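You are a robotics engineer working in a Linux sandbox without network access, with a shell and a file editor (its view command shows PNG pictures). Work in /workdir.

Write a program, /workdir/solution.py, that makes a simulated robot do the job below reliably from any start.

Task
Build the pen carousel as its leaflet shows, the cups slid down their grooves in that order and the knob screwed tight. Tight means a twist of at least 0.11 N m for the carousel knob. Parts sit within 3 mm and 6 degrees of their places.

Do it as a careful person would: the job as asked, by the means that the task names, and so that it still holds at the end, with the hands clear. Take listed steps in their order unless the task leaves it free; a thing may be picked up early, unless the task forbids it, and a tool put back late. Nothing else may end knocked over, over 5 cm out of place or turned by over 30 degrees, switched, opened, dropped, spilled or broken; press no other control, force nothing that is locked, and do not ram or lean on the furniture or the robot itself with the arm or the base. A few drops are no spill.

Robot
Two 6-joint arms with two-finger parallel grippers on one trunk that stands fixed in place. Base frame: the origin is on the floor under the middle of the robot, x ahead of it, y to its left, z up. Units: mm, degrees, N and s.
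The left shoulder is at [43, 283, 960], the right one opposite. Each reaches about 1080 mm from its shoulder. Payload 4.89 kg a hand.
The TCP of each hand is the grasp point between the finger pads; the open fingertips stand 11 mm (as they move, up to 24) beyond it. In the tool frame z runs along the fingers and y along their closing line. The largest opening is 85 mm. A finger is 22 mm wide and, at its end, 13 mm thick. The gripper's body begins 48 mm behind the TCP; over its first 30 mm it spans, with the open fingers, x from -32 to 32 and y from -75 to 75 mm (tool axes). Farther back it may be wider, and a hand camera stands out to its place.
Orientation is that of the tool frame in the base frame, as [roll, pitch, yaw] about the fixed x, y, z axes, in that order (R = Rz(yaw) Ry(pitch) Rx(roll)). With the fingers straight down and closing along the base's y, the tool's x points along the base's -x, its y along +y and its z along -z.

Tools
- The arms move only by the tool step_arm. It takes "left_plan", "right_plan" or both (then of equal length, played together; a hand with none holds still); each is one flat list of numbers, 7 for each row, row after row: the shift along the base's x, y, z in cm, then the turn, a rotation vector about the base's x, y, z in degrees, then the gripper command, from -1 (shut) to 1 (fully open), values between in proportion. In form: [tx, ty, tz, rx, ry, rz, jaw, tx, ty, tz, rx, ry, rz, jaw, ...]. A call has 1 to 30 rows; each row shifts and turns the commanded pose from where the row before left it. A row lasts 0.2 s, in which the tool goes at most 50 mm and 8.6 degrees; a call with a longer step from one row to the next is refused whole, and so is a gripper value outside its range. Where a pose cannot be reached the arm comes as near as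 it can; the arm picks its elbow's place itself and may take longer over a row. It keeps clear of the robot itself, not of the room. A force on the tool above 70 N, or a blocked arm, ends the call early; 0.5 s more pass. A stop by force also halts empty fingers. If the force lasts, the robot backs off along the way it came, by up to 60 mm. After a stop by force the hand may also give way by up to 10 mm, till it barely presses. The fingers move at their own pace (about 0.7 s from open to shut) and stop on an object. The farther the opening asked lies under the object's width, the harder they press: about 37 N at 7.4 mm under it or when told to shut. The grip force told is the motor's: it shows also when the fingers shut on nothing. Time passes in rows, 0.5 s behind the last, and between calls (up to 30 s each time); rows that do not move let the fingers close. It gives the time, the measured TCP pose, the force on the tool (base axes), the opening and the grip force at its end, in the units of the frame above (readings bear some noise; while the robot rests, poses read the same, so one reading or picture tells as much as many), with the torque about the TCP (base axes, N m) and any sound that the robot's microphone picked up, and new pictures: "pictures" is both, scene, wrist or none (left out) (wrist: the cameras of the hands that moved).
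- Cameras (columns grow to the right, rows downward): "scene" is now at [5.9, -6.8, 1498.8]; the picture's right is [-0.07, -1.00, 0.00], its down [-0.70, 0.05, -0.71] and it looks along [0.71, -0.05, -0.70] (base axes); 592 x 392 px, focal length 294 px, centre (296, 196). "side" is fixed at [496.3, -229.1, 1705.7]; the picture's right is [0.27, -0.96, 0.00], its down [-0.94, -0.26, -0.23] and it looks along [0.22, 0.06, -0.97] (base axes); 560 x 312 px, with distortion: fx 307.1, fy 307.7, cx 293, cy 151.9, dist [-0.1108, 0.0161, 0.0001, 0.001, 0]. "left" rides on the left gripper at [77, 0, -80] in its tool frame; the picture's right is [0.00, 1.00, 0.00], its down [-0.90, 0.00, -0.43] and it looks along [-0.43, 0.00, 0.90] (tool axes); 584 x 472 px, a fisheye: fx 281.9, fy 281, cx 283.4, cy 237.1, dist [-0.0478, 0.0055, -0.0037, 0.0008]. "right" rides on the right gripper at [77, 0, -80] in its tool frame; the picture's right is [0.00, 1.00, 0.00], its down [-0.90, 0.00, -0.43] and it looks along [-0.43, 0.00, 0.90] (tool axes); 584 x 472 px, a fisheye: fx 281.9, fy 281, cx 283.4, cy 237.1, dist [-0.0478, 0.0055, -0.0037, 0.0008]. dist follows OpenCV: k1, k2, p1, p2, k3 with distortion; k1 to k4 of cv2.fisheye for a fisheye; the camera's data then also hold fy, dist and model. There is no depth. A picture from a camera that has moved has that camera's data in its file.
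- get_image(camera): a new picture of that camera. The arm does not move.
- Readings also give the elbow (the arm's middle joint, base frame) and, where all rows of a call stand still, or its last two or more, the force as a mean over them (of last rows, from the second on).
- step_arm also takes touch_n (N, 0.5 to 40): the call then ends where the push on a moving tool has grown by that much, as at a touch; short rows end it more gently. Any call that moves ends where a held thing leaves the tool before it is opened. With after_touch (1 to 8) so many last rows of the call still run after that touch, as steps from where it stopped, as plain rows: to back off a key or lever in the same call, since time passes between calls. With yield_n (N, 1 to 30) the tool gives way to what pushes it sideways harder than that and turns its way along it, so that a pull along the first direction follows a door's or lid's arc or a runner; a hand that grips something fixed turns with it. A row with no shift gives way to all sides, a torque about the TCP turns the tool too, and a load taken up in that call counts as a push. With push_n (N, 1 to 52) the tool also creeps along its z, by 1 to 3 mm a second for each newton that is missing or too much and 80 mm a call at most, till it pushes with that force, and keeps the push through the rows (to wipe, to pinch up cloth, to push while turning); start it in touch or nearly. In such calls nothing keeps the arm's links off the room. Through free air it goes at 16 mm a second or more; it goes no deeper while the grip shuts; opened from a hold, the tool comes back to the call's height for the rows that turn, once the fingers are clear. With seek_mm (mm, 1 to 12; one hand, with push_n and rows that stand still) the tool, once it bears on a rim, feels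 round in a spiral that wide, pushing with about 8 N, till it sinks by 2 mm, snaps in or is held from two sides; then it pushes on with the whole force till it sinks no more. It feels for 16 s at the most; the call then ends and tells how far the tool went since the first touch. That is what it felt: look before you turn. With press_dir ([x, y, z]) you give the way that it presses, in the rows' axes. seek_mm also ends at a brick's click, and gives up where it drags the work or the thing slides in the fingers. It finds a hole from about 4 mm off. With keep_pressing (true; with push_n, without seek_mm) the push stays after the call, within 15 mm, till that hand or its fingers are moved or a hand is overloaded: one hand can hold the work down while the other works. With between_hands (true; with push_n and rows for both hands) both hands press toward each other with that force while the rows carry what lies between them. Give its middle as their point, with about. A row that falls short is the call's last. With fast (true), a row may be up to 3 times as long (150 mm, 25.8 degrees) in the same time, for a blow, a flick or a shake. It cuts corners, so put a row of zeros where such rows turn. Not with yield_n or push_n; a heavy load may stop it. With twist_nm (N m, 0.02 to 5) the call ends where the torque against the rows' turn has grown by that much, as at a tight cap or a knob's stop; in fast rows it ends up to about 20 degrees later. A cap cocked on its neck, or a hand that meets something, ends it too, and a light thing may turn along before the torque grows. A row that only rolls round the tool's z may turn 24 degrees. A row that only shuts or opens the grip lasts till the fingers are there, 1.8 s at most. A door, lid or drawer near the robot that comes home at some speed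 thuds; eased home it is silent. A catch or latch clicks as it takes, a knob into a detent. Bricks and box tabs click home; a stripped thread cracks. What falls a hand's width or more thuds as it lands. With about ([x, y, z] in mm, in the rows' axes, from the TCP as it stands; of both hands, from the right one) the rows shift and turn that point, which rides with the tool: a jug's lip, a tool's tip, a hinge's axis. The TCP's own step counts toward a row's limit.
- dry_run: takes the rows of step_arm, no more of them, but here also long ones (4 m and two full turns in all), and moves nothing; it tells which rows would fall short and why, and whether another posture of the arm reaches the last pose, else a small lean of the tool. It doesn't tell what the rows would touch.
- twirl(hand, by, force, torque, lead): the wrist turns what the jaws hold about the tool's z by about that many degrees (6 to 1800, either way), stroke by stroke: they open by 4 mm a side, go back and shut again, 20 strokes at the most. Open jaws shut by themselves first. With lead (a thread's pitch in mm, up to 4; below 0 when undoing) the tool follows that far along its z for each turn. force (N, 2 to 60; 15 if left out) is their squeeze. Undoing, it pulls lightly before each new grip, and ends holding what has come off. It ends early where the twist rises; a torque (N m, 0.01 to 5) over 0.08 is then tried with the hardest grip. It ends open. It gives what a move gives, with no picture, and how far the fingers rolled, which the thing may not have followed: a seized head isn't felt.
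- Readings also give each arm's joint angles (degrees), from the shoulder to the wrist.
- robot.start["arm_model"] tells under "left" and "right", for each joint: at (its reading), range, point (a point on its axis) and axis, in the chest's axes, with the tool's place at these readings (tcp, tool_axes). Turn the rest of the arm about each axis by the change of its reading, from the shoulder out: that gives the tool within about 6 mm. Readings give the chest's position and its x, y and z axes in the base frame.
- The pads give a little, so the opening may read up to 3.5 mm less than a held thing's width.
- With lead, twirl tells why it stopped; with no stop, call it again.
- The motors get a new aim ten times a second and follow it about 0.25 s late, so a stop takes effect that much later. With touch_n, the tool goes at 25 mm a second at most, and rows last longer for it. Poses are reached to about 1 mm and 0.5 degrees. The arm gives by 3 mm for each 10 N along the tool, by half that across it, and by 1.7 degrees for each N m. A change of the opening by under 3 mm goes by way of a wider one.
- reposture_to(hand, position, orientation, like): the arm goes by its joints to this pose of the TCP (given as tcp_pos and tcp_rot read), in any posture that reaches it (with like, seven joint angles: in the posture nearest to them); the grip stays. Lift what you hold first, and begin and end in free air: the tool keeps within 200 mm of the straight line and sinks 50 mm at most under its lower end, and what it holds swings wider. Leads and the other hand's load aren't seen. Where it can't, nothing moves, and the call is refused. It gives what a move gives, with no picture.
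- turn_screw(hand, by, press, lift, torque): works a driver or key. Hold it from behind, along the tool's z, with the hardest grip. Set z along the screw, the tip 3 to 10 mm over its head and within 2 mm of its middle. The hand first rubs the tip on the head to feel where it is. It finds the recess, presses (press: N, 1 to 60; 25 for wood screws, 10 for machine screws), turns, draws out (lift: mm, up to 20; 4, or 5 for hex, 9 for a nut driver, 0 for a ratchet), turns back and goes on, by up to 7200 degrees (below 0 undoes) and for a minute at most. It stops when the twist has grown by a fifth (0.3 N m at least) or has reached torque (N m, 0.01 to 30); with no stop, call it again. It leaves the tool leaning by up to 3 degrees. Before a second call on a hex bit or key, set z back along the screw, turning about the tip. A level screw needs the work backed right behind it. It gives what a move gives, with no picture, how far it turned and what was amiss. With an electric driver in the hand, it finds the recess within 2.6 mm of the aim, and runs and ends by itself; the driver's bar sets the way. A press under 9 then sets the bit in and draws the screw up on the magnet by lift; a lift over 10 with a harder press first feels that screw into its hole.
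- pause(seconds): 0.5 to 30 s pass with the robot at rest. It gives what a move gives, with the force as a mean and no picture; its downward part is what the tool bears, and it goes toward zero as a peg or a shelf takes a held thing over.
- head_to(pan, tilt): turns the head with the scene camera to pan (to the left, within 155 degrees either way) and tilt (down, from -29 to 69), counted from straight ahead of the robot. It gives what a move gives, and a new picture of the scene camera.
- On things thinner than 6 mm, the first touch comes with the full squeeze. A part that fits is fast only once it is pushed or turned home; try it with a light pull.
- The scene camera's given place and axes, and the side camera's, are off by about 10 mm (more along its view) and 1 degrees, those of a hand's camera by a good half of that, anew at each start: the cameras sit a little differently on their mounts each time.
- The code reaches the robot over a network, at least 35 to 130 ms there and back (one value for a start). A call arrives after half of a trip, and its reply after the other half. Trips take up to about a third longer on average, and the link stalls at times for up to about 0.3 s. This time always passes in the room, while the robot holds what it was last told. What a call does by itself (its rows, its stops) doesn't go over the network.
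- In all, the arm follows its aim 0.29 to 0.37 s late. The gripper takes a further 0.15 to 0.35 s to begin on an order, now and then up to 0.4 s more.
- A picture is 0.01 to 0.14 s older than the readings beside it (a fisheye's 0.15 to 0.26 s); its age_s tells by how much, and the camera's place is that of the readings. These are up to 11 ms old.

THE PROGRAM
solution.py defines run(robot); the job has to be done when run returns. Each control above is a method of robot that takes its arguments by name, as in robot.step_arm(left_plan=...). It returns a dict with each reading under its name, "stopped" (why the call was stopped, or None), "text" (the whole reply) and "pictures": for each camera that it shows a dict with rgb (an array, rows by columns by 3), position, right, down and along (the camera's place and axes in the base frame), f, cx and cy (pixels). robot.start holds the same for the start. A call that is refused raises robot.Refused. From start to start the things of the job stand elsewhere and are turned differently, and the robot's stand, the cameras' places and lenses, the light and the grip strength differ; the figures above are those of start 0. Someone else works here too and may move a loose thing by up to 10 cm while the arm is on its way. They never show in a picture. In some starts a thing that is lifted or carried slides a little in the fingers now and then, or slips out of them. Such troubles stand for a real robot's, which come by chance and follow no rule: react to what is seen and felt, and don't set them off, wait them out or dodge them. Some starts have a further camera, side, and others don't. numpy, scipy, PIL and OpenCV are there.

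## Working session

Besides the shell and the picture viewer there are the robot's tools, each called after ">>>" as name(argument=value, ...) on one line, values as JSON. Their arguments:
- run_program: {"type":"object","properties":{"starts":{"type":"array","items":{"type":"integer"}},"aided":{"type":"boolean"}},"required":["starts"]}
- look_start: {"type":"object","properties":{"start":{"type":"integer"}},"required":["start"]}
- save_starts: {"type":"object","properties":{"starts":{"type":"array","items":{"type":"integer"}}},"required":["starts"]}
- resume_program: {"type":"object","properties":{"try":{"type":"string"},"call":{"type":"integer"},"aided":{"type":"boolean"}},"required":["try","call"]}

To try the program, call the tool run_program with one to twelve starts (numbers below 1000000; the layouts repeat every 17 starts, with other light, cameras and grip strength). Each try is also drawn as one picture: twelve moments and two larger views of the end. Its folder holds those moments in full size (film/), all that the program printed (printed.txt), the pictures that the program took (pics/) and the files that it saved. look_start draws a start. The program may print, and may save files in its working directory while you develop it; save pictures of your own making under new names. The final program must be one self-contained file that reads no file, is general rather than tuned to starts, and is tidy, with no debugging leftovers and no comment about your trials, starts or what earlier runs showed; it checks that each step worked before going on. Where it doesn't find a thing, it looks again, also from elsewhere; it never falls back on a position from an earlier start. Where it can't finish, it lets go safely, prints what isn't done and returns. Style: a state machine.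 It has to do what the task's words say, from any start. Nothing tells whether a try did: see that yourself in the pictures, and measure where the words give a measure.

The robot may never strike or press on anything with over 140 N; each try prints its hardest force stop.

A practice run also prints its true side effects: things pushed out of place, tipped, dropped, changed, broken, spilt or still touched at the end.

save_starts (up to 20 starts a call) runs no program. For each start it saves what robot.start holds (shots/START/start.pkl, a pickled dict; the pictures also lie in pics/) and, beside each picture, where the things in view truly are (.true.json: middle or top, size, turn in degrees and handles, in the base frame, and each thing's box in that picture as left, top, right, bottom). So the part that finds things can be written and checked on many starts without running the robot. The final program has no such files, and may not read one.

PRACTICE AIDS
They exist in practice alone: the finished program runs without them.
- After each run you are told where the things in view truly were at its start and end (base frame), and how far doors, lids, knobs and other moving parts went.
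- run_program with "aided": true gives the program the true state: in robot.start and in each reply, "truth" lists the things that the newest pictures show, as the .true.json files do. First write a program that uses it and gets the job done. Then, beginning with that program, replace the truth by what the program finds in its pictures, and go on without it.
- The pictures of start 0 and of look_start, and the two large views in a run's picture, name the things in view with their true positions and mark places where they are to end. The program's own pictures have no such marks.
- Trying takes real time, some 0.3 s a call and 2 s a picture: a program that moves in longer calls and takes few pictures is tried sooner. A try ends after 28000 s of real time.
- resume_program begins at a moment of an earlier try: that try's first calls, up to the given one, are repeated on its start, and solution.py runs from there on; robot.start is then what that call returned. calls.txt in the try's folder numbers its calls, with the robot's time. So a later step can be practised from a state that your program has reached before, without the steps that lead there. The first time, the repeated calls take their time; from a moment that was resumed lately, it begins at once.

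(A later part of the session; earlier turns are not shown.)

```bash
cd /workdir && cat src/d_arm.py src/e_table.py
```

```text
# ------------------------------------------------------------------ the arms

FINGERS_DOWN = np.diag([-1.0, 1.0, -1.0])
WIDE_OPEN = 85
ARM_RADIUS = 62          # of the wrist's housings and the forearm
MOST_ROLL = 168          # of the last joint, either way
HELD = (4, 1.5, 4, 0.7, 4, 2)    # spreads of a held part's pose; the second axis is the closing line


class Trouble(Exception):
    """A step did not go as planned."""


def tool_pose(position, heading, pitch=0.0):
    """Fingers down with the camera behind them along the heading, pitched to point ahead."""
    return Pose(position, spin(heading) @ turn([0, -pitch, 0]) @ FINGERS_DOWN)


class Arm:
    def __init__(self, robot, name, readings):
        self.robot, self.name, self.readings = robot, name, readings
        self.opening = WIDE_OPEN
        self.parked = False
        self.load = None     # the held part's body, in the tool frame
        model, picture = readings["arm_model"][name], readings["pictures"][name]
        points, axes, tcp = np.array(model["point"]), np.array(model["axis"]), np.array(model["tcp"])
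        self.shoulder = points[0] + readings["chest position"]
        self.length = sum(np.linalg.norm(np.cross(points[j] - points[i], axes[1])) for i, j in ((1, 3), (3, 4)))
        self.side_offset = (points[6] - points[0]) @ axes[1]
        self.wrist_length = abs((points[6] - points[5]) @ axes[5])
        self.hand_length = abs((tcp - points[5]) @ axes[6])
        axes = Rotation.from_matrix(np.transpose([picture[key] for key in ("right", "down", "along")]))
        self.mount = Mount(self.tool.inverse() @ Pose(picture["position"], axes.as_matrix()))
        self.lens = picture
        self.aim = self.tool     # where the last order sends the tool

    @property
    def tool(self):
        angles = Rotation.from_euler("xyz", self.readings[self.name + "_tcp_rot"], degrees=True)
        return Pose(self.readings[self.name + "_tcp_pos"], angles.as_matrix())

    @property
    def width(self):
        return self.readings[self.name + "_gripper_width"]

    @property
    def force(self):
        return np.array(self.readings[self.name + "_wrist_force"])

    @property
    def side(self):
        return np.sign(self.shoulder[1])

    def carried(self, tool):
        """The bodies that the hand would hold at that pose."""
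        return [self.load.at(tool @ self.load.pose)] if self.load else []

    def posture(self, tool):
        """The reach to spare, the last joint's angle, the arm's azimuth and points in wrist and forearm."""
        along = tool.R[:, 2]
        wrist = tool.p - self.hand_length * along - self.shoulder
        azimuth = direction(wrist) - np.degrees(np.arcsin(self.side_offset / max(np.hypot(*wrist[:2]), 200)))
        across = spin(azimuth)[:, 1]
        forward = unit(np.cross(along, across))
        bend = wrist - self.wrist_length * forward
        forearm = bend - self.side_offset * across
        roll = direction([-tool.R[:, 0] @ forward, -tool.R[:, 1] @ forward])
        points = self.shoulder + np.array([wrist, bend, forearm, 0.88 * forearm, 0.76 * forearm])
        return self.length - np.linalg.norm(forearm), roll, azimuth, points

    def spare(self, tool):
        return self.posture(tool)[0]

    def reaches(self, tool, spare=6):
        left, roll, _, _ = self.posture(tool)
        return left > spare and abs(roll) < MOST_ROLL

    def drawn_in(self, tool, spare=6):
        """The pose, brought nearer to the shoulder if it is out of reach."""
        while self.spare(tool) < spare:
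            tool = tool.shifted(2 * unit((self.shoulder - tool.p) * [1, 1, 0]))
        return tool

    def line(self, start, goal, stride, twist=8):
        """Poses along a straight way that turns the way round which the last joint allows."""
        def heading(tool):
            azimuth = self.posture(tool)[2]
            return azimuth + wrap(direction(tool.R[:, 1]) - 90 - azimuth)
        swing = heading(goal) - heading(start)
        rest = turn_vector(spin(-swing) @ goal.R @ start.R.T)
        count = int(max(np.linalg.norm(goal.p - start.p) / stride, (abs(swing) + np.linalg.norm(rest)) / twist)) + 1
        return [Pose(start.p + t * (goal.p - start.p), spin(t * swing) @ turn(t * rest) @ start.R)
                for t in np.linspace(0, 1, count + 1)]

    def call(self, control, **arguments):
        reply = getattr(self.robot, control)(**arguments)
        self.readings.update(reply)
        if reply["stopped"] or control == "twirl":
            self.aim = self.tool
        return reply["stopped"] or ""

    def follow(self, poses, **options):
        """Runs from the first of the poses through the others; tells whether a touch ended that."""
        jaw = 2 * self.opening / WIDE_OPEN - 1
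        for first in range(0, len(poses) - 1, 30):
            piece = poses[first:first + 31]
            steps = [b.step_from(a) for a, b in zip(piece, piece[1:])]
            plan = [float(value) for step in steps for value in (*(step[:3] / 10), *step[3:], jaw)]
            stopped = self.call("step_arm", **{self.name + "_plan": plan}, **options)
            if "as much as was asked" in stopped:
                return True
            if stopped:
                raise Trouble(stopped)
            self.aim = piece[-1]
        return False

    def move(self, goal, stride=45, **options):
        return self.follow(self.line(self.aim, goal, stride), **options)

    def rise(self, height, stride=25):
        """Goes straight up, as far as the reach allows."""
        self.follow([self.drawn_in(tool, 2) for tool in self.line(self.aim, self.aim.shifted(height * UP), stride)])

    def settle(self, goal):
        """Goes to a pose and corrects it until it reads right to about half a millimetre sideways."""
        if np.linalg.norm(goal.step_from(self.aim)) > 0.3:
            self.move(goal, stride=10)
        for _ in range(3):
            error = self.tool.step_from(goal)
            if np.hypot(*error[:2]) < 0.55 and abs(error[2]) < 1.5:
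                break
            self.aim = goal.nudged(0.8 * error)
            self.move(goal, stride=10)

    def set_opening(self, opening):
        if opening != self.opening:
            self.opening = opening
            self.move(self.aim)

    def look(self, table):
        self.call("pause", seconds=0.5)
        picture = self.robot.get_image(camera=self.name)["pictures"][self.name]
        return View(picture, self.tool, self.mount, self.width, table)

    def measure_load(self, view):
        """Finds where the held part sits in the fingers, even if it has slid down or swung;
        tells whether the view shows it."""
        expected, = self.carried(view.pose)
        closing = view.pose.R[:, 1]
        across = unit(np.cross(closing, expected.pose.R[:, 2]))

        def fitted(pose, reaches):
            body, axes = expected.at(pose), np.stack([across, closing, np.cross(across, closing)], 1)
            fit([body], [view], {body: Prior(pose, HELD, axes)}, reaches)
            return edge_support(body, [view]), body

        edges, body = fitted(expected.pose, (18, *COARSE))
        if edges < 0.62:
            swings = [view.pose @ Pose(R=turn([0, angle, 0])) @ view.pose.inverse() for angle in range(-48, 49, 6)]
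            poses = [swing @ expected.pose.shifted(-drop * UP) for swing in swings for drop in range(0, 41, 8)]
            shifts = grid(*[np.arange(-4, 5, 2)] * 2) @ [across, UP]
            fits = [fitted(pose, COARSE) for _, pose in search(expected.shape, poses, shifts, [view])[:3]]
            edges, body = max([(edges, body), *(found for found in fits if found[0] > edges + 0.05)], key=itemgetter(0))
        view.hiding.append(body)
        seen = edges > 0.45 and colour_support(body, [view]) > 0.25
        if seen:
            self.load = body.at(view.pose.inverse() @ body.pose)
        return seen

    def imagine(self, tool):
        """A view from that pose, good only for telling what would show."""
        view = View(self.lens, tool, self.mount, self.width, None)
        view.hiding += self.carried(tool)
        return view

    def viewpoint(self, target, distance, heading, pitch):
        """The tool pose from which the camera sees the target clear of the fingers."""
        tool = tool_pose([0, 0, 0], heading, pitch)
        camera = tool @ self.mount.pose
        return tool.shifted(target - camera.world(distance * unit([0, 0.12, 1])))


class Stance:
    """The space that an arm fills with its hand at a pose."""

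    def __init__(self, arm, tool, opening, carried=()):
        self.bodies = [Body(gripper_shape(round(opening), trim=5), tool), *carried]
        self.links = arm.posture(tool)[3]

    @property
    def bottom(self):
        return min(self.links[:, 2].min() - ARM_RADIUS, *(body.skin[:, 2].min() for body in self.bodies))

    def gap(self, other):
        links = other.shape.distance(other.pose.local(self.links)).min() - ARM_RADIUS
        return min(links, *(other.gap(body) for body in self.bodies))


# ------------------------------------------------------------------ what is known of the table

USUAL_TABLE_HEIGHT = 730.0    # a first guess; the survey measures it
STANDING = (15, 15, 0.4, 0.15, 0.15, 10)    # spreads of a part's pose
TUMBLED = (10, 10, 5, 10, 10, 10)
SEATED = (0.5, 0.5, 5, 1, 1, 3)
ON_POST = (2, 2, 5, 1, 1, 3)


def square_of_shifts(reach, step=2.0):
    return grid(*[np.arange(-reach, reach + 0.1, step)] * 2, [0])


def lying_turns(part):
    """The turns from upright in which a part can come to rest."""
    angles = (90,) if part.is_cup else {"knob": (90, 105, 180), "turntable": (123,)}.get(part.name, ())
    return [turn([0, angle, 0]) for angle in angles]


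def resting(shape, place, R, floor):
    """The pose with the shape's middle over the place and its lowest point on the floor."""
    return Pose([*(place - R @ shape.middle)[:2], floor - (shape.skin @ R[2]).min()], R)


def wedge(toward, start, slope, height, table):
    """Unknown ground that rises away from the parts, beyond start in the direction toward."""
    profile = [(start, 0), (start + slope * height, height), (start + 400, height), (start + 400, 0)]
    corners = [(x, y, table + z) for x, z in profile for y in (-1200, 1200)]
    return Body(Shape([Solid(corners)]), Pose(R=spin(toward)))


class Table:
    """The table's height, the growing carousel (base) and the parts that are still loose."""

    def __init__(self):
        self.height = USUAL_TABLE_HEIGHT
        self.base, *self.loose = kit()
        self.built = []
        self.held = None
        self.footprints = np.zeros((0, 2))
        self.ground = None       # the sides of the footprints' hull
        self.surroundings = []

    @property
    def parts(self):
        return [self.base, *self.loose]

    @property
    def lost(self):
        return [part for part in self.parts if part.lost]

    @property
    def lying(self):
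        """The loose parts whose places on the table are known."""
        return [part for part in self.loose if not part.lost and part is not self.held]

    def stands_on(self, site):
        return np.linalg.norm(site - self.base.body.pose.p) < 6

    def is_on_post(self, part):
        offset = part.body.pose.p - self.base.body.pose.p
        return part.name == "knob" and np.hypot(*offset[:2]) < 8 and offset[2] > KNOB_SEAT - 8

    def bodies(self, *but):
        return [part.body for part in self.parts if not part.lost and part not in (*but, self.held)]

    def calibrate(self, views, mounts):
        """Finds the cameras' mounts, the table's height and the parts from views of them all."""
        priors = {mount: Prior(mount.pose, (6, 6, 9, 0.8, 0.8, 0.8)) for mount in mounts}
        priors.update({view: Prior(view.pose, (0.25, 0.25, 0.25, 0.03, 0.03, 0.03)) for view in views})

        def adjust(bodies, reaches):
            own = {body: Prior(body.pose, (20, 20, 10, 0.1, 0.1, 20)) for body in bodies}
            fit(bodies, views, {**priors, **own}, reaches)
            self.height = np.median([body.pose.p[2] for body in bodies])

        places = {part: blobs(part.plain, views, self.height, 4) for part in self.parts}
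        rough = []
        for part in self.parts:
            if part.plain.radius > 40 and len(places[part]):
                poses = [Pose(place, R) for place in places[part][:2] for R in self.turns(part)]
                pose = search(part.plain, poses, square_of_shifts(21, 3), views, each_alone=True)[0][1]
                rough.append(Body(part.plain, pose))
        if len(rough) < 3:
            raise Trouble("too few parts are in sight to calibrate the cameras")
        adjust(rough, (16, 10, 6, 4, 3, 2))
        found = [part for part in self.parts if self.locate(part, views, places[part])]
        if len(found) < 4:
            raise Trouble("the pictures do not agree with each other")
        adjust([part.body for part in found], (4, 3, 2, 1.5, 1.5))
        for part in found:
            self.put(part, part.body.pose.shifted((self.height - part.body.pose.p[2]) * UP), views)

    @staticmethod
    def turns(part):
        return [spin(angle) for angle in range(0, part.period or 1, 10)]

    def put(self, part, pose, views):
        """Takes note of a part that has been found anew."""
        part.body, part.lost = Body(part.plain, pose), False
        part.votes, part.close_views = np.zeros(8), []
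        self.vote(part, views)
        self.footprints = np.vstack([self.footprints, part.body.skin[:, :2]])
        self.ground = ConvexHull(self.footprints).equations
        far, left, right = self.footprints[:, 0].max(), self.footprints[:, 1].max(), -self.footprints[:, 1].min()
        self.surroundings = [wedge(0, far + 15, 0.45, 280, self.height),
                             wedge(90, left + 30, 1, 115, self.height), wedge(-90, right + 30, 1, 115, self.height)]

    def vote(self, part, views):
        """Adds what the views tell of a cup's facing, and turns its frame to the likeliest one."""
        if part.is_cup:
            votes = part.votes + facing_votes(Body(part.plain, part.body.pose), part.colour, views, self.bodies(part))
            turns = np.array([facing.R for facing in facings(part.colour)])
            best = facings(part.colour)[votes.argmax()]
            part.votes = votes[np.einsum("aij,bij->ab", best.R @ turns, turns).argmax(1)]
            shape = part.plain + tongue_shape(part.colour) if part.facing_is_known else part.plain
            part.body = Body(shape, part.body.pose @ best)

    def locate(self, part, views, places=None, tumbled=False):
        """Seeks a part all over the table, upright or also tumbled; tells whether it was found."""
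        shape, others = part.plain, self.bodies(part)
        best, best_merit = None, 0.6
        for place in blobs(shape, views, self.height, 4) if places is None else places:
            guesses = []
            for floor in self.floors(part, place):
                poses = [Pose([*place[:2], floor], R) for R in self.turns(part)]
                pose = search(shape, poses, square_of_shifts(10 + shape.radius // 8 * 2), views, others)[0][1]
                guesses += [(pose, STANDING)] + [(pose, TUMBLED)] * tumbled
            for lying in lying_turns(part) if tumbled else []:
                poses = [resting(shape, place, spin(angle) @ lying, self.height) for angle in range(0, 360, 10)]
                guesses += [(pose, TUMBLED) for _, pose in search(shape, poses, square_of_shifts(24), views, others)[:3]]
            for pose, spread in guesses:
                body = Body(shape, pose)
                fit([body], views, {body: Prior(pose, spread)}, FINE if spread is STANDING else COARSE, others)
                merit = edge_support(body, views, others) - 0.03 * (spread is TUMBLED)
                possible = body.skin[:, 2].min() > self.height - 6
                if merit > best_merit and possible and colour_support(body, views, others) > 0.35:
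                    best, best_merit = body, merit
            if best_merit > 0.78:
                break
        if best:
            self.put(part, best.pose, views)
        return best is not None

    def floors(self, part, place):
        """The heights on which a part may stand at a place: the table, or the carousel's disc."""
        if part is self.base or self.base.lost or np.hypot(*(place - self.base.body.pose.p)[:2]) > PLATE_RADIUS:
            return [self.height]
        return [self.height, self.height + FOOT_TOP + (RING_HEIGHT + PLATE_TOP) * (len(self.built) > 1)]

    def track(self, part, views, spread=None):
        """Measures a part near its last pose; tells whether it is still there. The turntable may have spun."""
        body, others = part.body.at(part.body.pose), self.bodies(part)
        if part is self.base and part.period:
            spun = [body.pose @ Pose(R=spin(angle)) for angle in range(-40, 41, 4)]
            body.pose = search(body.shape, spun, square_of_shifts(2), views, others)[0][1]
        prior = Prior(body.pose, spread or TUMBLED)
        if body.pose.tilt < 4 and body.pose.p[2] < self.height + 3:
            prior = Prior(Pose([*body.pose.p[:2], self.height], body.pose.upright), STANDING)
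        fit([body], views, {body: prior}, COARSE, others)
        part.lost = not is_shown(body, views, others, 0.45 if part is self.base else 0.5)
        if not part.lost:
            part.body = body
            self.vote(part, views)
        return not part.lost

    def seats(self, part):
        """The places that the next part may take on the carousel."""
        first_cup = part.is_cup and not self.built[-1].is_cup
        angles = range(0, 360, 90 if first_cup else 360 if part.is_cup else 15)
        return [self.base.body.pose @ Pose(R=spin(angle)) @ part.seat for angle in angles]

    def seated(self, part, views):
        """The seat in which the views show the part, or None. The carousel may have turned a little."""
        base, others = self.base.body, self.bodies(part, self.base)
        seats = self.seats(part)[:None if part.period else 1]
        seat = search(part.plain, seats, square_of_shifts(0), views, others)[0][1]
        whole = Body(base.shape.placed(seat.inverse() @ base.pose) + part.plain, seat)
        spread = (3, 3, *STANDING[2:]) if self.built or part.period else (1, 1, 0.4, 0.15, 0.15, 0.01)
        fit([whole], views, {whole: Prior(seat, spread)}, (6, 4, *FINE), others)
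        base = base.at(whole.pose @ seat.inverse() @ base.pose)
        body = Body(part.plain, whole.pose)
        fit([body], views, {body: Prior(whole.pose, SEATED)}, FINE, [base, *others])
        error = np.abs(body.pose.step_from(whole.pose))
        fits = error[:3].max() < 2.3 and error[3:].max() < 4 and body.pose.p[2] < self.height + part.seat.p[2] + 3.5
        stayed = np.linalg.norm(base.pose.p - self.base.body.pose.p) < 3.5
        if not (fits and stayed and is_shown(body, views, [base, *others], 0.55)):
            return None
        if part.is_cup:
            votes = facing_votes(body, part.colour, views, [base, *others])
            if votes[0] < votes.max() - 0.6:
                return None
        self.base.body = base
        return whole.pose

    def review(self, view):
        """Marks as lost the parts that the view should show and does not."""
        for part in self.parts:
            if part.lost or part is self.held or np.linalg.norm(part.body.middle - view.camera.p) > 400:
                continue
            others = self.bodies(part)
            whole = len(part.body.shape.outline(part.body.pose.local(view.camera.p))[0])
            if len(view.outline(part.body, others)[0]) > 0.7 * whole:
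                part.lost = search(part.body.shape, [part.body.pose], square_of_shifts(3, 1), [view], others)[0][0] < 0.3

    def room(self, stance, but=()):
        """The least gap, up to 40 mm, between an arm and anything else."""
        return min([stance.bottom - self.height, *map(stance.gap, self.bodies(*but) + self.surroundings)])

    def inside(self, points):
        """How far the points lie within the ground that the parts have covered."""
        return -(points[..., :2] @ self.ground[:, :2].T + self.ground[:, 2]).max(-1)

    def places(self, radius):
        """Points where a thing of that radius stands on that ground."""
        points = grid(*(np.arange(*span, 12.0) for span in WORK_AREA), [self.height])
        return points[self.inside(points) > radius]

    def peril(self, body):
        """From 1 upward: how bad a fall would be, from that height, onto other things or off the known ground."""
        skin, middle = body.skin, body.middle
        radius = np.hypot(*(skin - middle)[:, :2].T).max()
        gap = min([100, *(np.hypot(*(other.skin - middle)[:, :2].T).min() - radius for other in self.bodies())])
        fall = max(0, skin[:, 2].min() - self.height)
        return (1 + fall / 40) * (1 + 3 * ramp(gap, 30, -10) + 3 * ramp(self.inside(middle) - radius / 2, 50, -30))

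    def mounted(self, part, seat):
        """Adds the part to the carousel, whose frame turns so that the part has its own seat."""
        frame = seat @ part.seat.inverse()
        added = part.plain + tongue_shape(part.colour) if part.is_cup else part.plain
        self.base.plain = self.base.plain.placed(frame.inverse() @ self.base.body.pose) + added.placed(part.seat)
        self.base.body = Body(self.base.plain, frame)
        self.base.period = 360 if part.is_cup else max(self.base.period, part.period)
        if part.name == "turntable":
            self.base.width, self.base.grip, self.base.depth = 8, POST_TOP - 6, 5
        self.loose.remove(part)
        self.built.append(part)
```

```bash
cd /workdir && cat src/f_plan.py
```

```text
# ------------------------------------------------------------------ planning

LEAST_ROOM = 4
MOST_LEAN = 58
SAFE_HEIGHT = 205     # of the TCP over the table: the fingers clear the post
BUILT_CAROUSEL = Shape([drum(PLATE_RADIUS, 0, FOOT_TOP + RING_HEIGHT + PLATE_TOP + CUP_HEIGHTS["red"])])


@dataclass
class Plan:
    cost: float
    arm: Arm
    part: Part
    grip: Pose          # the tool in the part's frame
    goal: Pose          # the part in the base frame
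    mounts: bool        # on the carousel; else it is set down on the table


def lean(tool):
    """The fingers' angle from straight down."""
    return 180 - tool.tilt


def grips(part):
    """The ways to take a part from above, as tool poses in the part's frame."""
    pose, tip = part.body.pose, fingertip(part.width)
    if not part.is_cup and pose.tilt > 30:
        first = direction(pose.R.T @ np.cross(pose.R[:, 2], UP))
    else:
        first = 0
    heights = [part.grip]
    if part.is_cup and pose.tilt > 45:
        heights = [part.depth] if pose.tilt > 135 else [part.grip, part.grip / 2]
    floor = part.body.skin[:, 2].min() + 1.5
    for height, angle in itertools.product(heights, range(0, 360, 90 if part.is_cup else 15)):
        closing = pose.R @ spin(first + angle)[:, 0]
        if abs(closing[2]) > 0.5:
            continue
        down = unit(closing[2] * closing - UP)
        for pitch in (0, 12, -12, 22, -22, 33, -33, 45, -45, 55, -55) if height == heights[0] else (0, 12, -12):
            R = np.stack([np.cross(closing, down), closing, down], 1) @ turn([0, -pitch, 0])
            tool = Pose(pose.world(height * UP) - (tip - part.depth) * R[:, 2], R)
            lowest = tool.world(grid([-11, 11], [-part.width / 2 - 13, part.width / 2 + 13], [tip]))[:, 2].min()
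            yield pose.inverse() @ tool.shifted(max(0, floor - lowest) * UP)


def suits_mounting(part, grip):
    """The knob is turned by the wrist, which has to stand in line with it."""
    return lean(grip) < (3 if part.name == "knob" else 25)


def hover(part, tool):
    """The tool's pose raised until the fingertips are well over the part."""
    return tool.shifted((part.body.skin[:, 2].max() + 45 - tool.p[2]) * UP)


def effort(arm, tool, raised):
    """What it costs an arm to work at a pose and at the raised one; infinite if it cannot."""
    if lean(tool) > MOST_LEAN or not (arm.reaches(tool) and arm.reaches(raised, spare=8)):
        return np.inf
    spare, roll, _, _ = arm.posture(raised)
    leaning = lean(tool) * (1.2 if tool.R[2, 0] < 0 else 1) + max(0, lean(tool) - 46)
    return leaning + 0.5 * max(0, 30 - spare) + 0.2 * max(0, abs(roll) - 120)


def crowding(room):
    return np.inf if room < LEAST_ROOM else 2 * max(0, 14 - room)


def serves(arm, place, height, spare):
    """Whether the arm reaches that high over a place with its fingers straight down."""
    return arm.spare(tool_pose(place + height * UP, 0)) > spare


@dataclass
class Planner:
    """Chooses what to move next, with which hand and grip, and where to."""
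    table: Table
    arms: list
    yielding: tuple = ()     # parts that count as gone when another one is taken
    reserved: tuple = ()     # bodies and stances that a part which is set down has to keep clear of

    def next_plan(self):
        """The part that is due and the plan for it or, if the hand cannot get at it, for what is in the way."""
        site = self.building_site()
        part, plan = self.plan_for_site(site)
        if plan or self.table.held:
            return part, plan
        plan = self.making_way(part, site)
        if plan is None and part is not self.table.base and part.body.gap(self.table.base.body) < 40:
            plan = self.plan_for_site(self.building_site(shunned=part))[1]
        return part, plan

    def making_way(self, part, site):
        """A plan for one of the parts without which there would be a plan for this one."""
        others = [other for other in self.table.lying if other is not part]
        wish = replace(self, yielding=others).plan_for_site(site)[1]
        if wish is None:
            return None
        stances = [Stance(wish.arm, pose @ wish.grip, part.opening, [part.body.at(pose)])
                   for pose in (part.body.pose, wish.goal)]
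        blockers = [other for other in others if min(stance.gap(other.body) for stance in stances) < LEAST_ROOM]
        plans = (replace(self, reserved=stances).setting_down_plan(other, site) for other in blockers)
        return next(filter(None, plans), None)

    def building_site(self, shunned=None):
        """The place nearest to the foot where one hand can do all the work, away from a part to be shunned."""
        table = self.table
        centre = np.r_[table.base.body.pose.p[:2], table.height]

        def workable(place, spare):
            return any(serves(arm, place, SAFE_HEIGHT + 10, CUP_ORBIT + spare) for arm in self.arms)

        def price(place):
            gaps = [(part.distance(place) - PLATE_RADIUS, 20 if part is shunned else 1) for part in table.lying]
            crowd = sum(150 * (gap < 5) + weight * max(0, 55 - gap) for gap, weight in gaps)
            return np.linalg.norm(place - centre) + crowd

        if workable(centre, 0 if table.built else 10) and shunned is None and table.held is not table.base:
            return centre
        sites = [place for place in table.places(FOOT_RADIUS - 15) if workable(place, 20)]
        return min(sites, key=price, default=centre)

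    def is_in_the_way(self, part, site):
        """Whether the carousel, built on the site, would touch the part or keep the fingers from it."""
        table, gap = self.table, part.distance(site) - PLATE_RADIUS
        if part.name in ("ring", "turntable") or part is table.loose[0]:
            return not table.stands_on(site) and gap < (5 if len(table.built) > 1 else FOOT_RADIUS + 8 - PLATE_RADIUS)
        if not 5 < gap < 80:
            return gap <= 5
        built, hand = Body(BUILT_CAROUSEL, Pose(site)), gripper_shape(round(part.opening))
        tools = (part.body.pose @ grip for grip in grips(part))
        return not any(min(effort(arm, tool, hover(part, tool)) for arm in self.arms) < 50
                       and built.gap(Body(hand, tool)) > LEAST_ROOM + 2 for tool in tools)

    def plan_for_site(self, site):
        """The part that is to be handled next for building on the site, and the plan for that, if there is one."""
        table = self.table
        blockers = [part for part in table.lying if self.is_in_the_way(part, site)]
        part = blockers[0] if blockers else table.loose[0] if table.stands_on(site) else table.base
        if part is table.base and table.held in (None, part) or table.held is table.base:
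            goals = [(0, Pose(site, spin(angle) @ table.base.body.pose.upright)) for angle in range(0, 360, 30)]
            return table.base, self.best_plan(table.base, goals, False)
        if blockers or table.held not in (None, part):
            return part, self.setting_down_plan(table.held or part, site)
        seats = [(0, seat) for seat in table.seats(part)]
        return part, self.best_plan(part, seats, True) or self.setting_down_plan(part, site, to_mount=True)

    def free_places(self, part, site, upright):
        """Some good places off the site, with their costs. A part that stands there is in reach of the hand
        that builds; one that lies there has room around it."""
        table, shape = self.table, part.body.shape
        radius = np.linalg.norm(shape.skin[:, :2], axis=1).max() if upright else shape.radius - 15
        builder = max(self.arms, key=lambda arm: arm.spare(tool_pose(site + SAFE_HEIGHT * UP, 0)))
        others = np.vstack([body.skin for body in table.bodies(part)] + [site + PLATE_RADIUS * circle_points(40)])
        choices, places = [], []
        for place in table.places(min(radius, 45) - 12):
            off_site = np.linalg.norm(place - site) - PLATE_RADIUS - radius
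            gap = np.hypot(*(others - place)[:, :2].T).min() - radius
            if min(gap, off_site) > 8 and (serves(builder, place, 160, 20) or not upright):
                way = np.hypot(*(place - part.body.middle)[:2])
                choices.append((max(0, 45 - gap) + 2 * max(0, 60 - off_site) + 0.05 * way, place))
        for cost, place in sorted(choices, key=itemgetter(0)):
            if len(places) < (8 if upright else 16) and all(np.linalg.norm(place - other) > 45 for _, other in places):
                if all(thing.gap(Body(shape, Pose(place))) > 18 for thing in self.reserved):
                    places.append((cost, place))
        return places

    def ways_to_rest(self, part):
        """The orientations to set a part down in, best first: as in its seat, else on its side with its
        top toward the robot, from where a hand can stand it up."""
        pose = part.body.pose
        if pose.tilt > 135:
            return [turn([0, -90, 0]) @ spin(angle) for angle in (180, 0, 90, 270)]
        upright = self.table.seats(part)[0].upright if part is self.table.loose[0] else np.eye(3)
        return [upright] + [spin(180 - direction(pose.R[:, 2])) @ pose.R] * bool(pose.tilt > 45)

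    def leads_on(self, part, goals):
        """Those of the goals, all tilted alike, from which a hand can go on: to stand the part up or to mount it."""
        moved = replace(part, body=part.body.at(goals[0][1]))
        pairs = [(arm, grip) for arm in self.arms for grip in grips(moved)]
        if moved.body.pose.tilt > 45:
            useful = [(arm, grip) for arm, grip in pairs if max(lean(grip), lean(moved.body.pose @ grip)) < MOST_LEAN]
        else:
            seats = [(0, seat) for seat in self.table.seats(part)[:4]]
            useful = [(arm, grip) for arm, grip in pairs[::1 if part.is_cup else 3]
                      if suits_mounting(part, grip) and self.best_goal(moved, arm, grip, seats, True)]

        def suits(arm, tool):
            return (effort(arm, tool, hover(moved, tool)) < MOST_LEAN + 10
                    and self.table.room(Stance(arm, tool, moved.opening), but=[part]) > LEAST_ROOM + 3)

        return [(cost, pose) for cost, pose in goals if any(suits(arm, pose @ grip) for arm, grip in useful)]

    def setting_down_plan(self, part, site, to_mount=False):
        """Brings a part to a free place, upright if that can be done."""
        for R in self.ways_to_rest(part):
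            upright = R[2, 2] > 0.9
            goals = [(cost + 0.3 * abs(angle) * part.is_cup, resting(part.body.shape, place, spin(angle) @ R, place[2]))
                     for cost, place in self.free_places(part, site, upright) for angle in range(-180, 180, 20)]
            if goals and (to_mount or not upright):
                goals = self.leads_on(part, goals)
            if plan := self.best_plan(part, goals, False):
                return plan
        return None

    def takings(self, part, mounts):
        """The hands and grips for a part with their costs, cheapest first. One that is held keeps its grip."""
        if self.table.held:
            return [(0, arm, arm.load.pose.inverse()) for arm in self.arms if arm.load]
        takings = []
        for arm, grip in itertools.product(self.arms, grips(part)):
            tool, sees_tongue = part.body.pose @ grip, part.is_cup and grip.R[0, 0] < -0.5
            if not mounts or suits_mounting(part, grip):
                takings.append((effort(arm, tool, hover(part, tool)) + 10 * (not sees_tongue) + 3 * arm.parked, arm, grip))
        return sorted(takings, key=itemgetter(0))

    def best_goal(self, part, arm, grip, goals, mounts, limit=np.inf):
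        """The cheapest of the goals (cost, pose) for a hand and its grip, if any costs less than the limit.
        It is best if the wrist rolls little and, on the way to the carousel, if the camera leads."""
        table, start, best, ends = self.table, part.body.pose @ grip, None, []
        least, roll = min(goals, key=itemgetter(0))[0], arm.posture(start)[1]
        for cost, goal in goals:
            tool, rise = goal @ grip, table.height + part.entry + 20 - goal.p[2] if mounts else 50
            cost += effort(arm, tool, tool.shifted(rise * UP)) + 0.02 * abs(arm.posture(tool)[1] - roll) - least
            cost += 5 * (1 - tool.R[:, 0] @ unit((tool.p - start.p) * [1, 1, 0])) * (mounts and not part.is_cup)
            ends.append((cost, goal))
        absent = [other for other in table.parts if other.name == part.name or mounts and other in self.yielding]
        for cost, goal in sorted(ends, key=itemgetter(0))[:24]:
            if cost >= limit:
                break
            lowest = goal.shifted((POST_TOP - FOOT_TOP - 40) * UP) if mounts and part.name == "ring" else goal
            cost += crowding(table.room(Stance(arm, lowest @ grip, part.opening), but=absent))
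            if cost < limit and (mounts or all(part.body.at(goal).gap(o) > LEAST_ROOM for o in table.bodies(*absent))):
                best, limit = (cost, goal), cost
        return best

    def best_plan(self, part, goals, mounts):
        """The cheapest hand, grip and goal; None if there is none."""
        best = None
        for cost, arm, grip in self.takings(part, mounts) if goals else []:
            limit = best.cost if best else np.inf
            if cost >= limit - 4:
                break
            if not arm.load:
                cost += crowding(self.table.room(Stance(arm, part.body.pose @ grip, part.opening), but=self.yielding))
            if cost < limit and (end := self.best_goal(part, arm, grip, goals, mounts, limit - cost)):
                best = Plan(cost + end[0], arm, part, grip, end[1], mounts)
        return best


# ------------------------------------------------------------------ ways through the air

def is_free(table, arm, tool):
    return table.room(Stance(arm, tool, arm.width, arm.carried(tool))) > (14 if arm.load else 25)


def lowest_way(table, arm, goal, bend):
    """The legs of a way up, across and on to the goal, bent sideways and no higher than is needed to keep
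    clear, also of what is lost. A load stays low for as long as it can. None if there is no such way."""
    def lifted(tool, height):
        return arm.drawn_in(Pose([*tool.p[:2], height], tool.R), 3)

    start, stride = arm.aim, 22 if arm.load else 40
    aside = bend * np.cross(UP, unit((goal.p - start.p) * [1, 1, 0]))
    track = arm.line(start, Pose([*goal.p[:2], start.p[2]], goal.R), stride)
    track = [tool.shifted(np.sin(angle) * aside) for tool, angle in zip(track, np.linspace(0, np.pi, len(track)))]
    hang = max(tool.p[2] - Stance(arm, tool, arm.width, arm.carried(tool)).bottom for tool in (start, goal))
    unknown = [table.height + np.ptp(part.plain.skin[:, 2]) + hang + 30 for part in table.lost]
    height, heights = max([start.p[2], 0 if arm.load else goal.p[2], *unknown]), []
    for tool in track:
        while not is_free(table, arm, lifted(tool, height)):
            height += 12
            if height > table.height + 450:
                return None
        heights.append(height)
    climb = np.argmax(np.arange(len(track)) * (height - np.array(heights))) if arm.load else 0
    low = [lifted(tool, heights[climb]) for tool in track[:climb + 1]] if climb else [start]
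    high = [lifted(tool, height) for tool in track[climb:]]
    legs = [arm.line(start, low[0], stride), low, arm.line(low[-1], high[0], stride), high, arm.line(high[-1], goal, stride)]
    return [[arm.drawn_in(tool, 3) for tool in leg] for leg in legs if np.linalg.norm(leg[-1].step_from(leg[0])) > 0.5]


def risk(table, arm, leg):
    """The length of a leg, weighted by how bad a fall of the load would be."""
    return sum(np.linalg.norm(b.step_from(a)) * table.peril(load) for a, b in zip(leg, leg[1:]) for load in arm.carried(b))


def route(table, arm, goal):
    """The legs of the safest way to the goal."""
    span = np.hypot(*(goal.p - arm.aim.p)[:2])
    bends = span * np.array([0, 0.2, -0.2, 0.4, -0.4]) if arm.load and span > 80 else [0]
    ways = [way for bend in bends if (way := lowest_way(table, arm, goal, bend)) is not None]
    if not ways:
        raise Trouble("there is no free way")
    return min(ways, key=lambda way: sum(risk(table, arm, leg) for leg in way))


def viewpoints(arm, target, distance, pitches):
    """Tool poses that look at a target from all sides."""
    return [arm.drawn_in(arm.viewpoint(target, distance, heading, pitch), 10)
            for heading in range(0, 360, 30) for pitch in pitches]


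def vantage(table, choices, merit, earlier=(), onward=None):
    """Out of the choices (arm, tool), the free one whose view has most merit and is unlike the earlier ones.
    With a load it should lie on a safe way to where the tool goes next."""
    def worth(choice):
        arm, tool = choice
        view = arm.imagine(tool)
        novelty = min([1, *(ramp(np.linalg.norm(view.camera.p - other.camera.p), 0, 150) for other in earlier)])
        way = np.linalg.norm(tool.step_from(arm.tool)) + 300 * arm.parked
        if onward:
            below = Pose([*tool.p[:2], min(tool.p[2], arm.tool.p[2] + 25)], tool.R)
            above = Pose([*tool.p[:2], max(tool.p[2], onward.p[2])], tool.R)
            stops = [Pose([*arm.tool.p[:2], below.p[2]], tool.R), below, above, onward]
            way += 0.7 * sum(risk(table, arm, arm.line(a, b, 40)) for a, b in zip(stops, stops[1:]))
        return merit(view) * novelty * np.exp(-way / 2000)

    choices = [(arm, tool) for arm, tool in choices if arm.reaches(tool) and is_free(table, arm, tool)]
    if not choices:
        raise Trouble("there is no free place to look from")
    return max(choices, key=worth)
```

```bash
cd /workdir && cat src/g_job.py
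```

```text
# ------------------------------------------------------------------ the job

SURVEY = ((480, 0, 0), (380, -80, 5), (430, 0, 28), (380, 80, 5), (360, 170, -5))    # distance, heading, pitch
PROBES = [(0, 0), (0, 0), (1.3, 0), (0, 1.3), (0, -1.3), (-1.3, 0), (1.5, 1.8), (1.5, -1.8), (-1.5, 1.8), (-1.5, -1.8)]
DOVETAIL_PLAY = 1.5      # a tongue finds its groove best this far outside its final place
TIGHT = 0.2              # N m
MOST_SLIDE = 11          # mm or degrees, of a part in the fingers
MOST_TROUBLES, MOST_STATES = 20, 300


class Job:
    """The state machine. Each state is a method that returns the next state."""

    def __init__(self, robot):
        self.robot, readings = robot, dict(robot.start)
        self.arms = [Arm(robot, name, readings) for name in ("left", "right")]
        self.arm = self.arms[0]      # the one at work
        self.table = Table()
        self.plan = None
        self.views = []              # of the carousel, while a part is being put on it
        self.load_seen = False       # whether the last look showed the held part
        self.searches = Counter()

    def run(self):
        state, troubles = self.survey, 0
        for _ in range(MOST_STATES):
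            try:
                state = state()
            except (Trouble, self.robot.Refused) as trouble:
                print(f"{state.__name__}: {trouble}")
                troubles += 1
                state = self.recover if troubles < MOST_TROUBLES else None
            if state is None:
                break
        self.withdraw()
        for part in self.table.loose:
            print(f"Not done: the {part.name} is not in its place.")
        if not self.table.loose:
            print("The carousel is built and its knob is tight.")

    # ---- moving and looking

    def travel(self, arm, goal):
        for leg in route(self.table, arm, goal):
            arm.follow(leg)

    def park(self, arm):
        if not arm.parked:
            self.travel(arm, tool_pose([480, 520 * arm.side, 1080], 0))
            arm.parked = True

    def go(self, arm, goal):
        """Brings a hand to a pose, with the other arm out of its way."""
        for other in self.arms:
            if other is not arm:
                self.park(other)
        self.arm, arm.parked = arm, False
        self.travel(arm, goal)

    def look(self):
        view = self.arm.look(self.table.height)
        self.load_seen = self.arm.load is not None and self.arm.measure_load(view)
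        return view

    def look_from(self, choices, merit, earlier=(), onward=None):
        self.go(*vantage(self.table, choices, merit, earlier, onward))
        return self.look()

    def look_all_over(self):
        views = []
        for arm in sorted(self.arms, key=lambda arm: arm.parked):
            target = np.array([780, 145 * arm.side - 55, self.table.height + 10])
            for distance, heading, pitch in SURVEY:
                self.go(arm, arm.drawn_in(arm.viewpoint(target, distance, -arm.side * heading, pitch)))
                views.append(self.look())
        return views

    def wanted(self):
        """The lost parts that are needed now or have not been sought yet."""
        return [part for part in self.table.lost if part in self.table.parts[:2] or not self.searches[part]]

    def holding(self, pose):
        """The tool pose that gives the held part this pose."""
        return pose @ self.arm.load.pose.inverse()

    def held_pose(self):
        return self.arm.tool @ self.arm.load.pose

    def check_load(self):
        slide = (self.arm.load.pose @ self.plan.grip).step_from(Pose())
        if not self.load_seen or np.abs(slide).max() > MOST_SLIDE:
            raise Trouble(f"the {self.plan.part.name} does not sit in the fingers as it did")

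    def planner(self, **options):
        if self.table.held:
            self.table.held.body, = self.arm.carried(self.arm.tool)
        return Planner(self.table, self.arms, **options)

    def let_go(self):
        """Opens the hand and draws it up; where the part is then remains to be seen."""
        arm, part = self.arm, self.table.held
        part.body, part.lost = part.body.at(self.held_pose()), True
        arm.load = self.table.held = None
        arm.set_opening(part.opening)
        arm.rise(max(60, hover(part, arm.tool).p[2] - arm.tool.p[2]))

    # ---- states that find things and decide

    def survey(self):
        self.table.calibrate(self.look_all_over(), [arm.mount for arm in self.arms])
        return self.choose

    def choose(self):
        table = self.table
        if not table.surroundings:
            return self.survey
        if not table.loose:
            return None
        if self.wanted():
            return self.seek
        if not (table.held or table.loose[0].facing_is_known):
            return self.examine
        part, self.plan = self.planner().next_plan()
        if self.plan is None:
            part.lost = part is not table.held
            raise Trouble(f"there is no way to handle the {part.name}")
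        return self.carry if table.held else self.approach

    def seek(self):
        """Looks for a lost part: from where the hand is, from round its last place, then everywhere."""
        table, part = self.table, self.wanted()[0]
        self.searches[part] += 1
        views = [self.look()]
        while part.body and len(views) < 5:
            if self.find(part, views[-3:]):
                return self.choose
            middle = np.r_[part.body.middle[:2], table.height + 30]
            area = middle + np.vstack([radius * circle_points(12) for radius in (30, 70, 110)])
            if table.held:
                above = np.r_[middle[:2], self.arm.tool.p[2] - self.held_pose().p[2] + table.height + POST_TOP + 40]
                choices = [(self.arm, Pose(above + shift, self.arm.tool.R)) for shift in square_of_shifts(150, 50)]
            else:
                choices = [(arm, tool) for arm in self.arms for tool in viewpoints(arm, middle, 360, (0, 15))]
            views.append(self.look_from(choices, lambda view: view.shows(area, table.bodies()).mean(), views))
        if table.held:
            raise Trouble(f"the {part.name} cannot be found with a full hand")
        views = self.look_all_over()
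        for lost in table.lost:
            self.find(lost, views)
        if part.lost and self.searches[part] > 3:
            print(f"The {part.name} cannot be found.")
            return None
        return self.choose

    def find(self, part, views):
        """Tells whether the views show the part in its seat, near its last pose or somewhere else.
        One that has fallen onto the carousel may have turned or shifted it."""
        table, base, last = self.table, self.table.base, part.body
        if part is table.loose[0] and part.name != "knob" and last and (seat := table.seated(part, views)):
            table.mounted(part, seat)
            print(f"The {part.name} is in its place.")
        elif not (last and table.track(part, views)):
            if not table.locate(part, views, tumbled=True):
                return False
            if last and part is not base and not base.lost and base.distance(last.middle) < part.plain.radius:
                table.track(base, views)
        self.searches[part] = 0
        return True

    def examine(self):
        """Looks at the next cup from a new side to learn where its tongue is."""
        table, part = self.table, self.table.loose[0]
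        tongues = [Body(tongue_shape(part.colour), part.body.pose @ facing) for facing in facings(part.colour)]
        chances = np.exp(part.votes - part.votes[0])

        def merit(view):
            slant = np.linalg.norm(np.cross(unit(part.body.middle - view.camera.p), part.body.pose.R[:, 2]))
            shown = [len(view.outline(tongue, table.bodies())[0]) for tongue in tongues]
            return ramp(slant, 0.2, 0.6) * ramp(slant, 1.2, 0.8) * chances @ shown

        choices = [(arm, tool) for arm in self.arms for distance in (240, 320)
                   for tool in viewpoints(arm, part.body.middle, distance, (0, 20))]
        part.close_views.append(self.look_from(choices, merit, part.close_views))
        table.track(part, part.close_views[-1:])
        return self.choose

    # ---- states that move a part

    def approach(self):
        table, plan, part = self.table, self.plan, self.plan.part
        planned = part.body.pose
        self.go(plan.arm, hover(part, planned @ plan.grip))
        self.arm.set_opening(part.opening)
        view = self.look()
        table.review(view)
        if not table.track(part, [view]):
            print(f"The {part.name} is not where it was.")
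            return self.choose
        if np.abs(part.body.pose.step_from(planned)).max() > 5 or (plan.mounts and not part.facing_is_known):
            return self.choose
        return self.take

    def take(self):
        arm, part = self.arm, self.plan.part
        tool = part.body.pose @ self.plan.grip
        part.lost = True
        if arm.move(tool, stride=8, touch_n=5):
            if arm.tool.p[2] > tool.p[2] + 3:
                raise Trouble(f"the fingers met something above the {part.name}")
            tool = tool.shifted((arm.tool.p[2] + 1 - tool.p[2]) * UP)
        arm.settle(tool)
        arm.set_opening(0)
        if not -4.5 < arm.width - part.width < (8 if part.is_cup else 3):
            raise Trouble(f"the fingers did not close on the {part.name}")
        arm.load = part.body.at(arm.tool.inverse() @ part.body.pose)
        self.table.held, part.lost = part, False
        if self.table.is_on_post(part):
            return self.screw
        arm.rise(8, stride=2)
        return self.carry

    def carry(self):
        """Takes the part over its goal; on the way to the carousel it looks where that stands now."""
        table, plan, base = self.table, self.plan, self.table.base
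        if not plan.mounts:
            self.go(self.arm, self.holding(plan.goal.shifted(25 * UP)))
            return self.set_down
        gate, lifts = self.gate(), (10 - plan.part.entry, 0, 45)
        choices = [(self.arm, gate.shifted(shift + lift * UP)) for shift in square_of_shifts(135, 45) for lift in lifts]

        def merit(view):
            points = view.outline(base.body, table.bodies(base))[0]
            points = points[points[:, 2] > table.height + (FOOT_TOP + 20) * (len(table.built) > 1)]
            return (np.linalg.norm(points - view.camera.p, axis=1) ** -0.5).sum()

        self.views = [self.look_from(choices, merit, onward=gate)]
        self.check_load()
        return self.mate if self.follow_base() else self.choose

    def follow_base(self):
        """Measures the carousel anew and moves the goal with it; tells whether the plan still holds."""
        base = self.table.base
        before, goal = base.body.pose, self.plan.goal
        if not self.table.track(base, self.views):
            print("The carousel is not where it was.")
            return False
        self.plan.goal = base.body.pose @ before.inverse() @ goal
        return np.abs(self.plan.goal.step_from(goal)).max() < 10

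    def at_entry(self, height, offset=(0, 0)):
        """The tool pose that holds the part that high over where it meets its mate."""
        goal, part = self.plan.goal, self.plan.part
        place = goal.world([offset[0] + DOVETAIL_PLAY * part.is_cup, offset[1], part.entry - part.seat.p[2]])
        return self.holding(Pose(place + height * UP, goal.upright))

    def gate(self):
        """Where the way through the air ends: over the post or, clear of the neighbours, before the groove."""
        return self.at_entry(20, (16 * self.plan.part.is_cup, 0))

    def depth(self):
        return self.at_entry(0).p[2] - self.arm.tool.p[2]

    def mate(self):
        """Lines the part up and feels for the post or the groove, from beside if need be."""
        arm, part = self.arm, self.plan.part
        needed = 1.5 if part.name == "knob" else 3.5
        self.go(arm, self.gate())
        for offset in PROBES:
            arm.move(self.at_entry(8), stride=10)
            self.views[1:] = [self.look()]
            self.check_load()
            if not self.follow_base():
                arm.rise(20)
                return self.choose
            arm.settle(self.at_entry(4, offset))
            for _ in range(3):
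                arm.move(arm.aim.shifted((self.depth() - 7) * UP), stride=0.6, touch_n=2.5)
                if self.depth() > -2:
                    break
            if self.depth() > needed:
                return self.screw if part.name == "knob" else self.slide
            arm.rise(self.depth() + 8, stride=5)
        raise Trouble(f"the {part.name} does not go on")

    def slide(self):
        """Slides the part down to its seat, or as far as the hand has room, and lets it go."""
        table, arm, part = self.table, self.arm, self.plan.part
        tool = self.holding(Pose(self.plan.goal.p, self.plan.goal.upright))
        if not part.is_cup:
            tool = Pose([*arm.aim.p[:2], tool.p[2]], arm.aim.R)
        end = tool.shifted(-2 * UP)
        while end.p[2] < arm.tool.p[2] and table.room(Stance(arm, end, part.opening)) < LEAST_ROOM - 1:
            end = end.shifted(2 * UP)
        for _ in range(4):
            if not arm.move(end, stride=4, touch_n=8) or arm.tool.p[2] < end.p[2] + 4:
                break
            give = np.clip(0.15 * arm.force, -1, 1) * [1, 1, 0]
            arm.move(arm.aim.shifted(give + 2 * UP))
            end = end.shifted(give)
        self.let_go()
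        return self.choose

    def set_down(self):
        arm, goal = self.arm, self.plan.goal
        self.look()
        if not arm.move(self.holding(goal.shifted(10 * UP)), stride=5, touch_n=5):
            arm.move(self.holding(goal.shifted(-3 * UP)), stride=1, touch_n=4)
        if self.load_seen and self.held_pose().p[2] > goal.p[2] + 6:
            raise Trouble("something is in the way on the table")
        self.let_go()
        return self.choose

    def twirl(self, angle, **options):
        """Turns the knob on its thread; tells whether it resisted with the torque asked for."""
        arm, knob = self.arm, self.table.loose[0]
        arm.load = self.table.held = None
        arm.opening, knob.lost = knob.opening, True
        lead = float(np.sign(angle) * THREAD_PITCH)
        return "torque asked for" in arm.call("twirl", hand=arm.name, by=angle, lead=lead, **options)

    def centre_on_knob(self):
        """Measures the knob and centres the open hand on it; gives its height over its seat."""
        table, arm, knob = self.table, self.arm, self.table.loose[0]
        if not table.track(knob, [self.look()], spread=ON_POST):
            raise Trouble("the knob is not seen on the post")
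        grip = knob.body.pose.p + (knob.grip + fingertip(knob.width) - knob.depth) * UP
        arm.settle(tool_pose(grip, direction(arm.tool.R[:, 1]) - 90))
        return knob.body.pose.p[2] - table.height - KNOB_SEAT

    def screw(self):
        """Turns the knob down its thread, two turns at a time, until it is tight."""
        table, knob = self.table, self.table.loose[0]
        knob.body = knob.body.at(Pose(self.held_pose().p))
        for _ in range(7):
            resists = self.twirl(720, force=15, torque=TIGHT)
            gap = self.centre_on_knob()
            if resists and gap < THREAD_LENGTH / 2:
                table.mounted(knob, table.seats(knob)[0])
                return self.choose
            if resists:
                break
        print(f"The knob does not get tight, {gap:.0f} mm above its seat.")
        return self.unscrew

    def unscrew(self):
        """Takes the knob off the post again, to be put on afresh."""
        table, arm, knob = self.table, self.arm, self.table.loose[0]
        for _ in range(7):
            self.twirl(-720, force=30)
            if arm.width < knob.width + 3:
                arm.opening = 0
                grasp = Pose([0, 0, knob.grip + fingertip(knob.width) - knob.depth], FINGERS_DOWN)
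                arm.load, table.held, knob.lost = knob.body.at(grasp), knob, False
                raise Trouble("the knob had to be taken off again")
            self.centre_on_knob()
        raise Trouble("the knob does not come off")

    # ---- states for when something has gone wrong

    def recover(self):
        """Draws the hand up. A part that is still in it is set down, to be taken afresh."""
        table, arm, part = self.table, self.arm, self.table.held
        if part and arm.width < part.width - 6:
            self.let_go()
        elif part and part is not table.base:
            failed = [] if self.plan.mounts else [part.body.at(self.plan.goal)]
            plan = self.planner(reserved=failed).setting_down_plan(part, table.base.body.pose.p)
            if plan is None:
                raise Trouble(f"there is no place to set the {part.name} down")
            self.plan = plan
            return self.carry
        elif not part:
            arm.set_opening(max(arm.opening, min(arm.width + SPREAD, WIDE_OPEN)))
            arm.rise(max(1, table.height + SAFE_HEIGHT - arm.tool.p[2]))
        return self.choose

    def lower(self):
        """Lowers the held part until it rests on something."""
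        self.arm.move(self.arm.aim.shifted((self.table.height - 3 - self.held_pose().p[2]) * UP), stride=5, touch_n=4)

    def withdraw(self):
        """Sets down what the hand still holds and takes the hands clear."""
        for step in [self.lower, self.let_go] * bool(self.table.held) + [partial(self.park, arm) for arm in self.arms]:
            try:
                step()
            except (Trouble, self.robot.Refused) as trouble:
                print(f"While taking the hands clear: {trouble}")


def run(robot):
    Job(robot).run()
```

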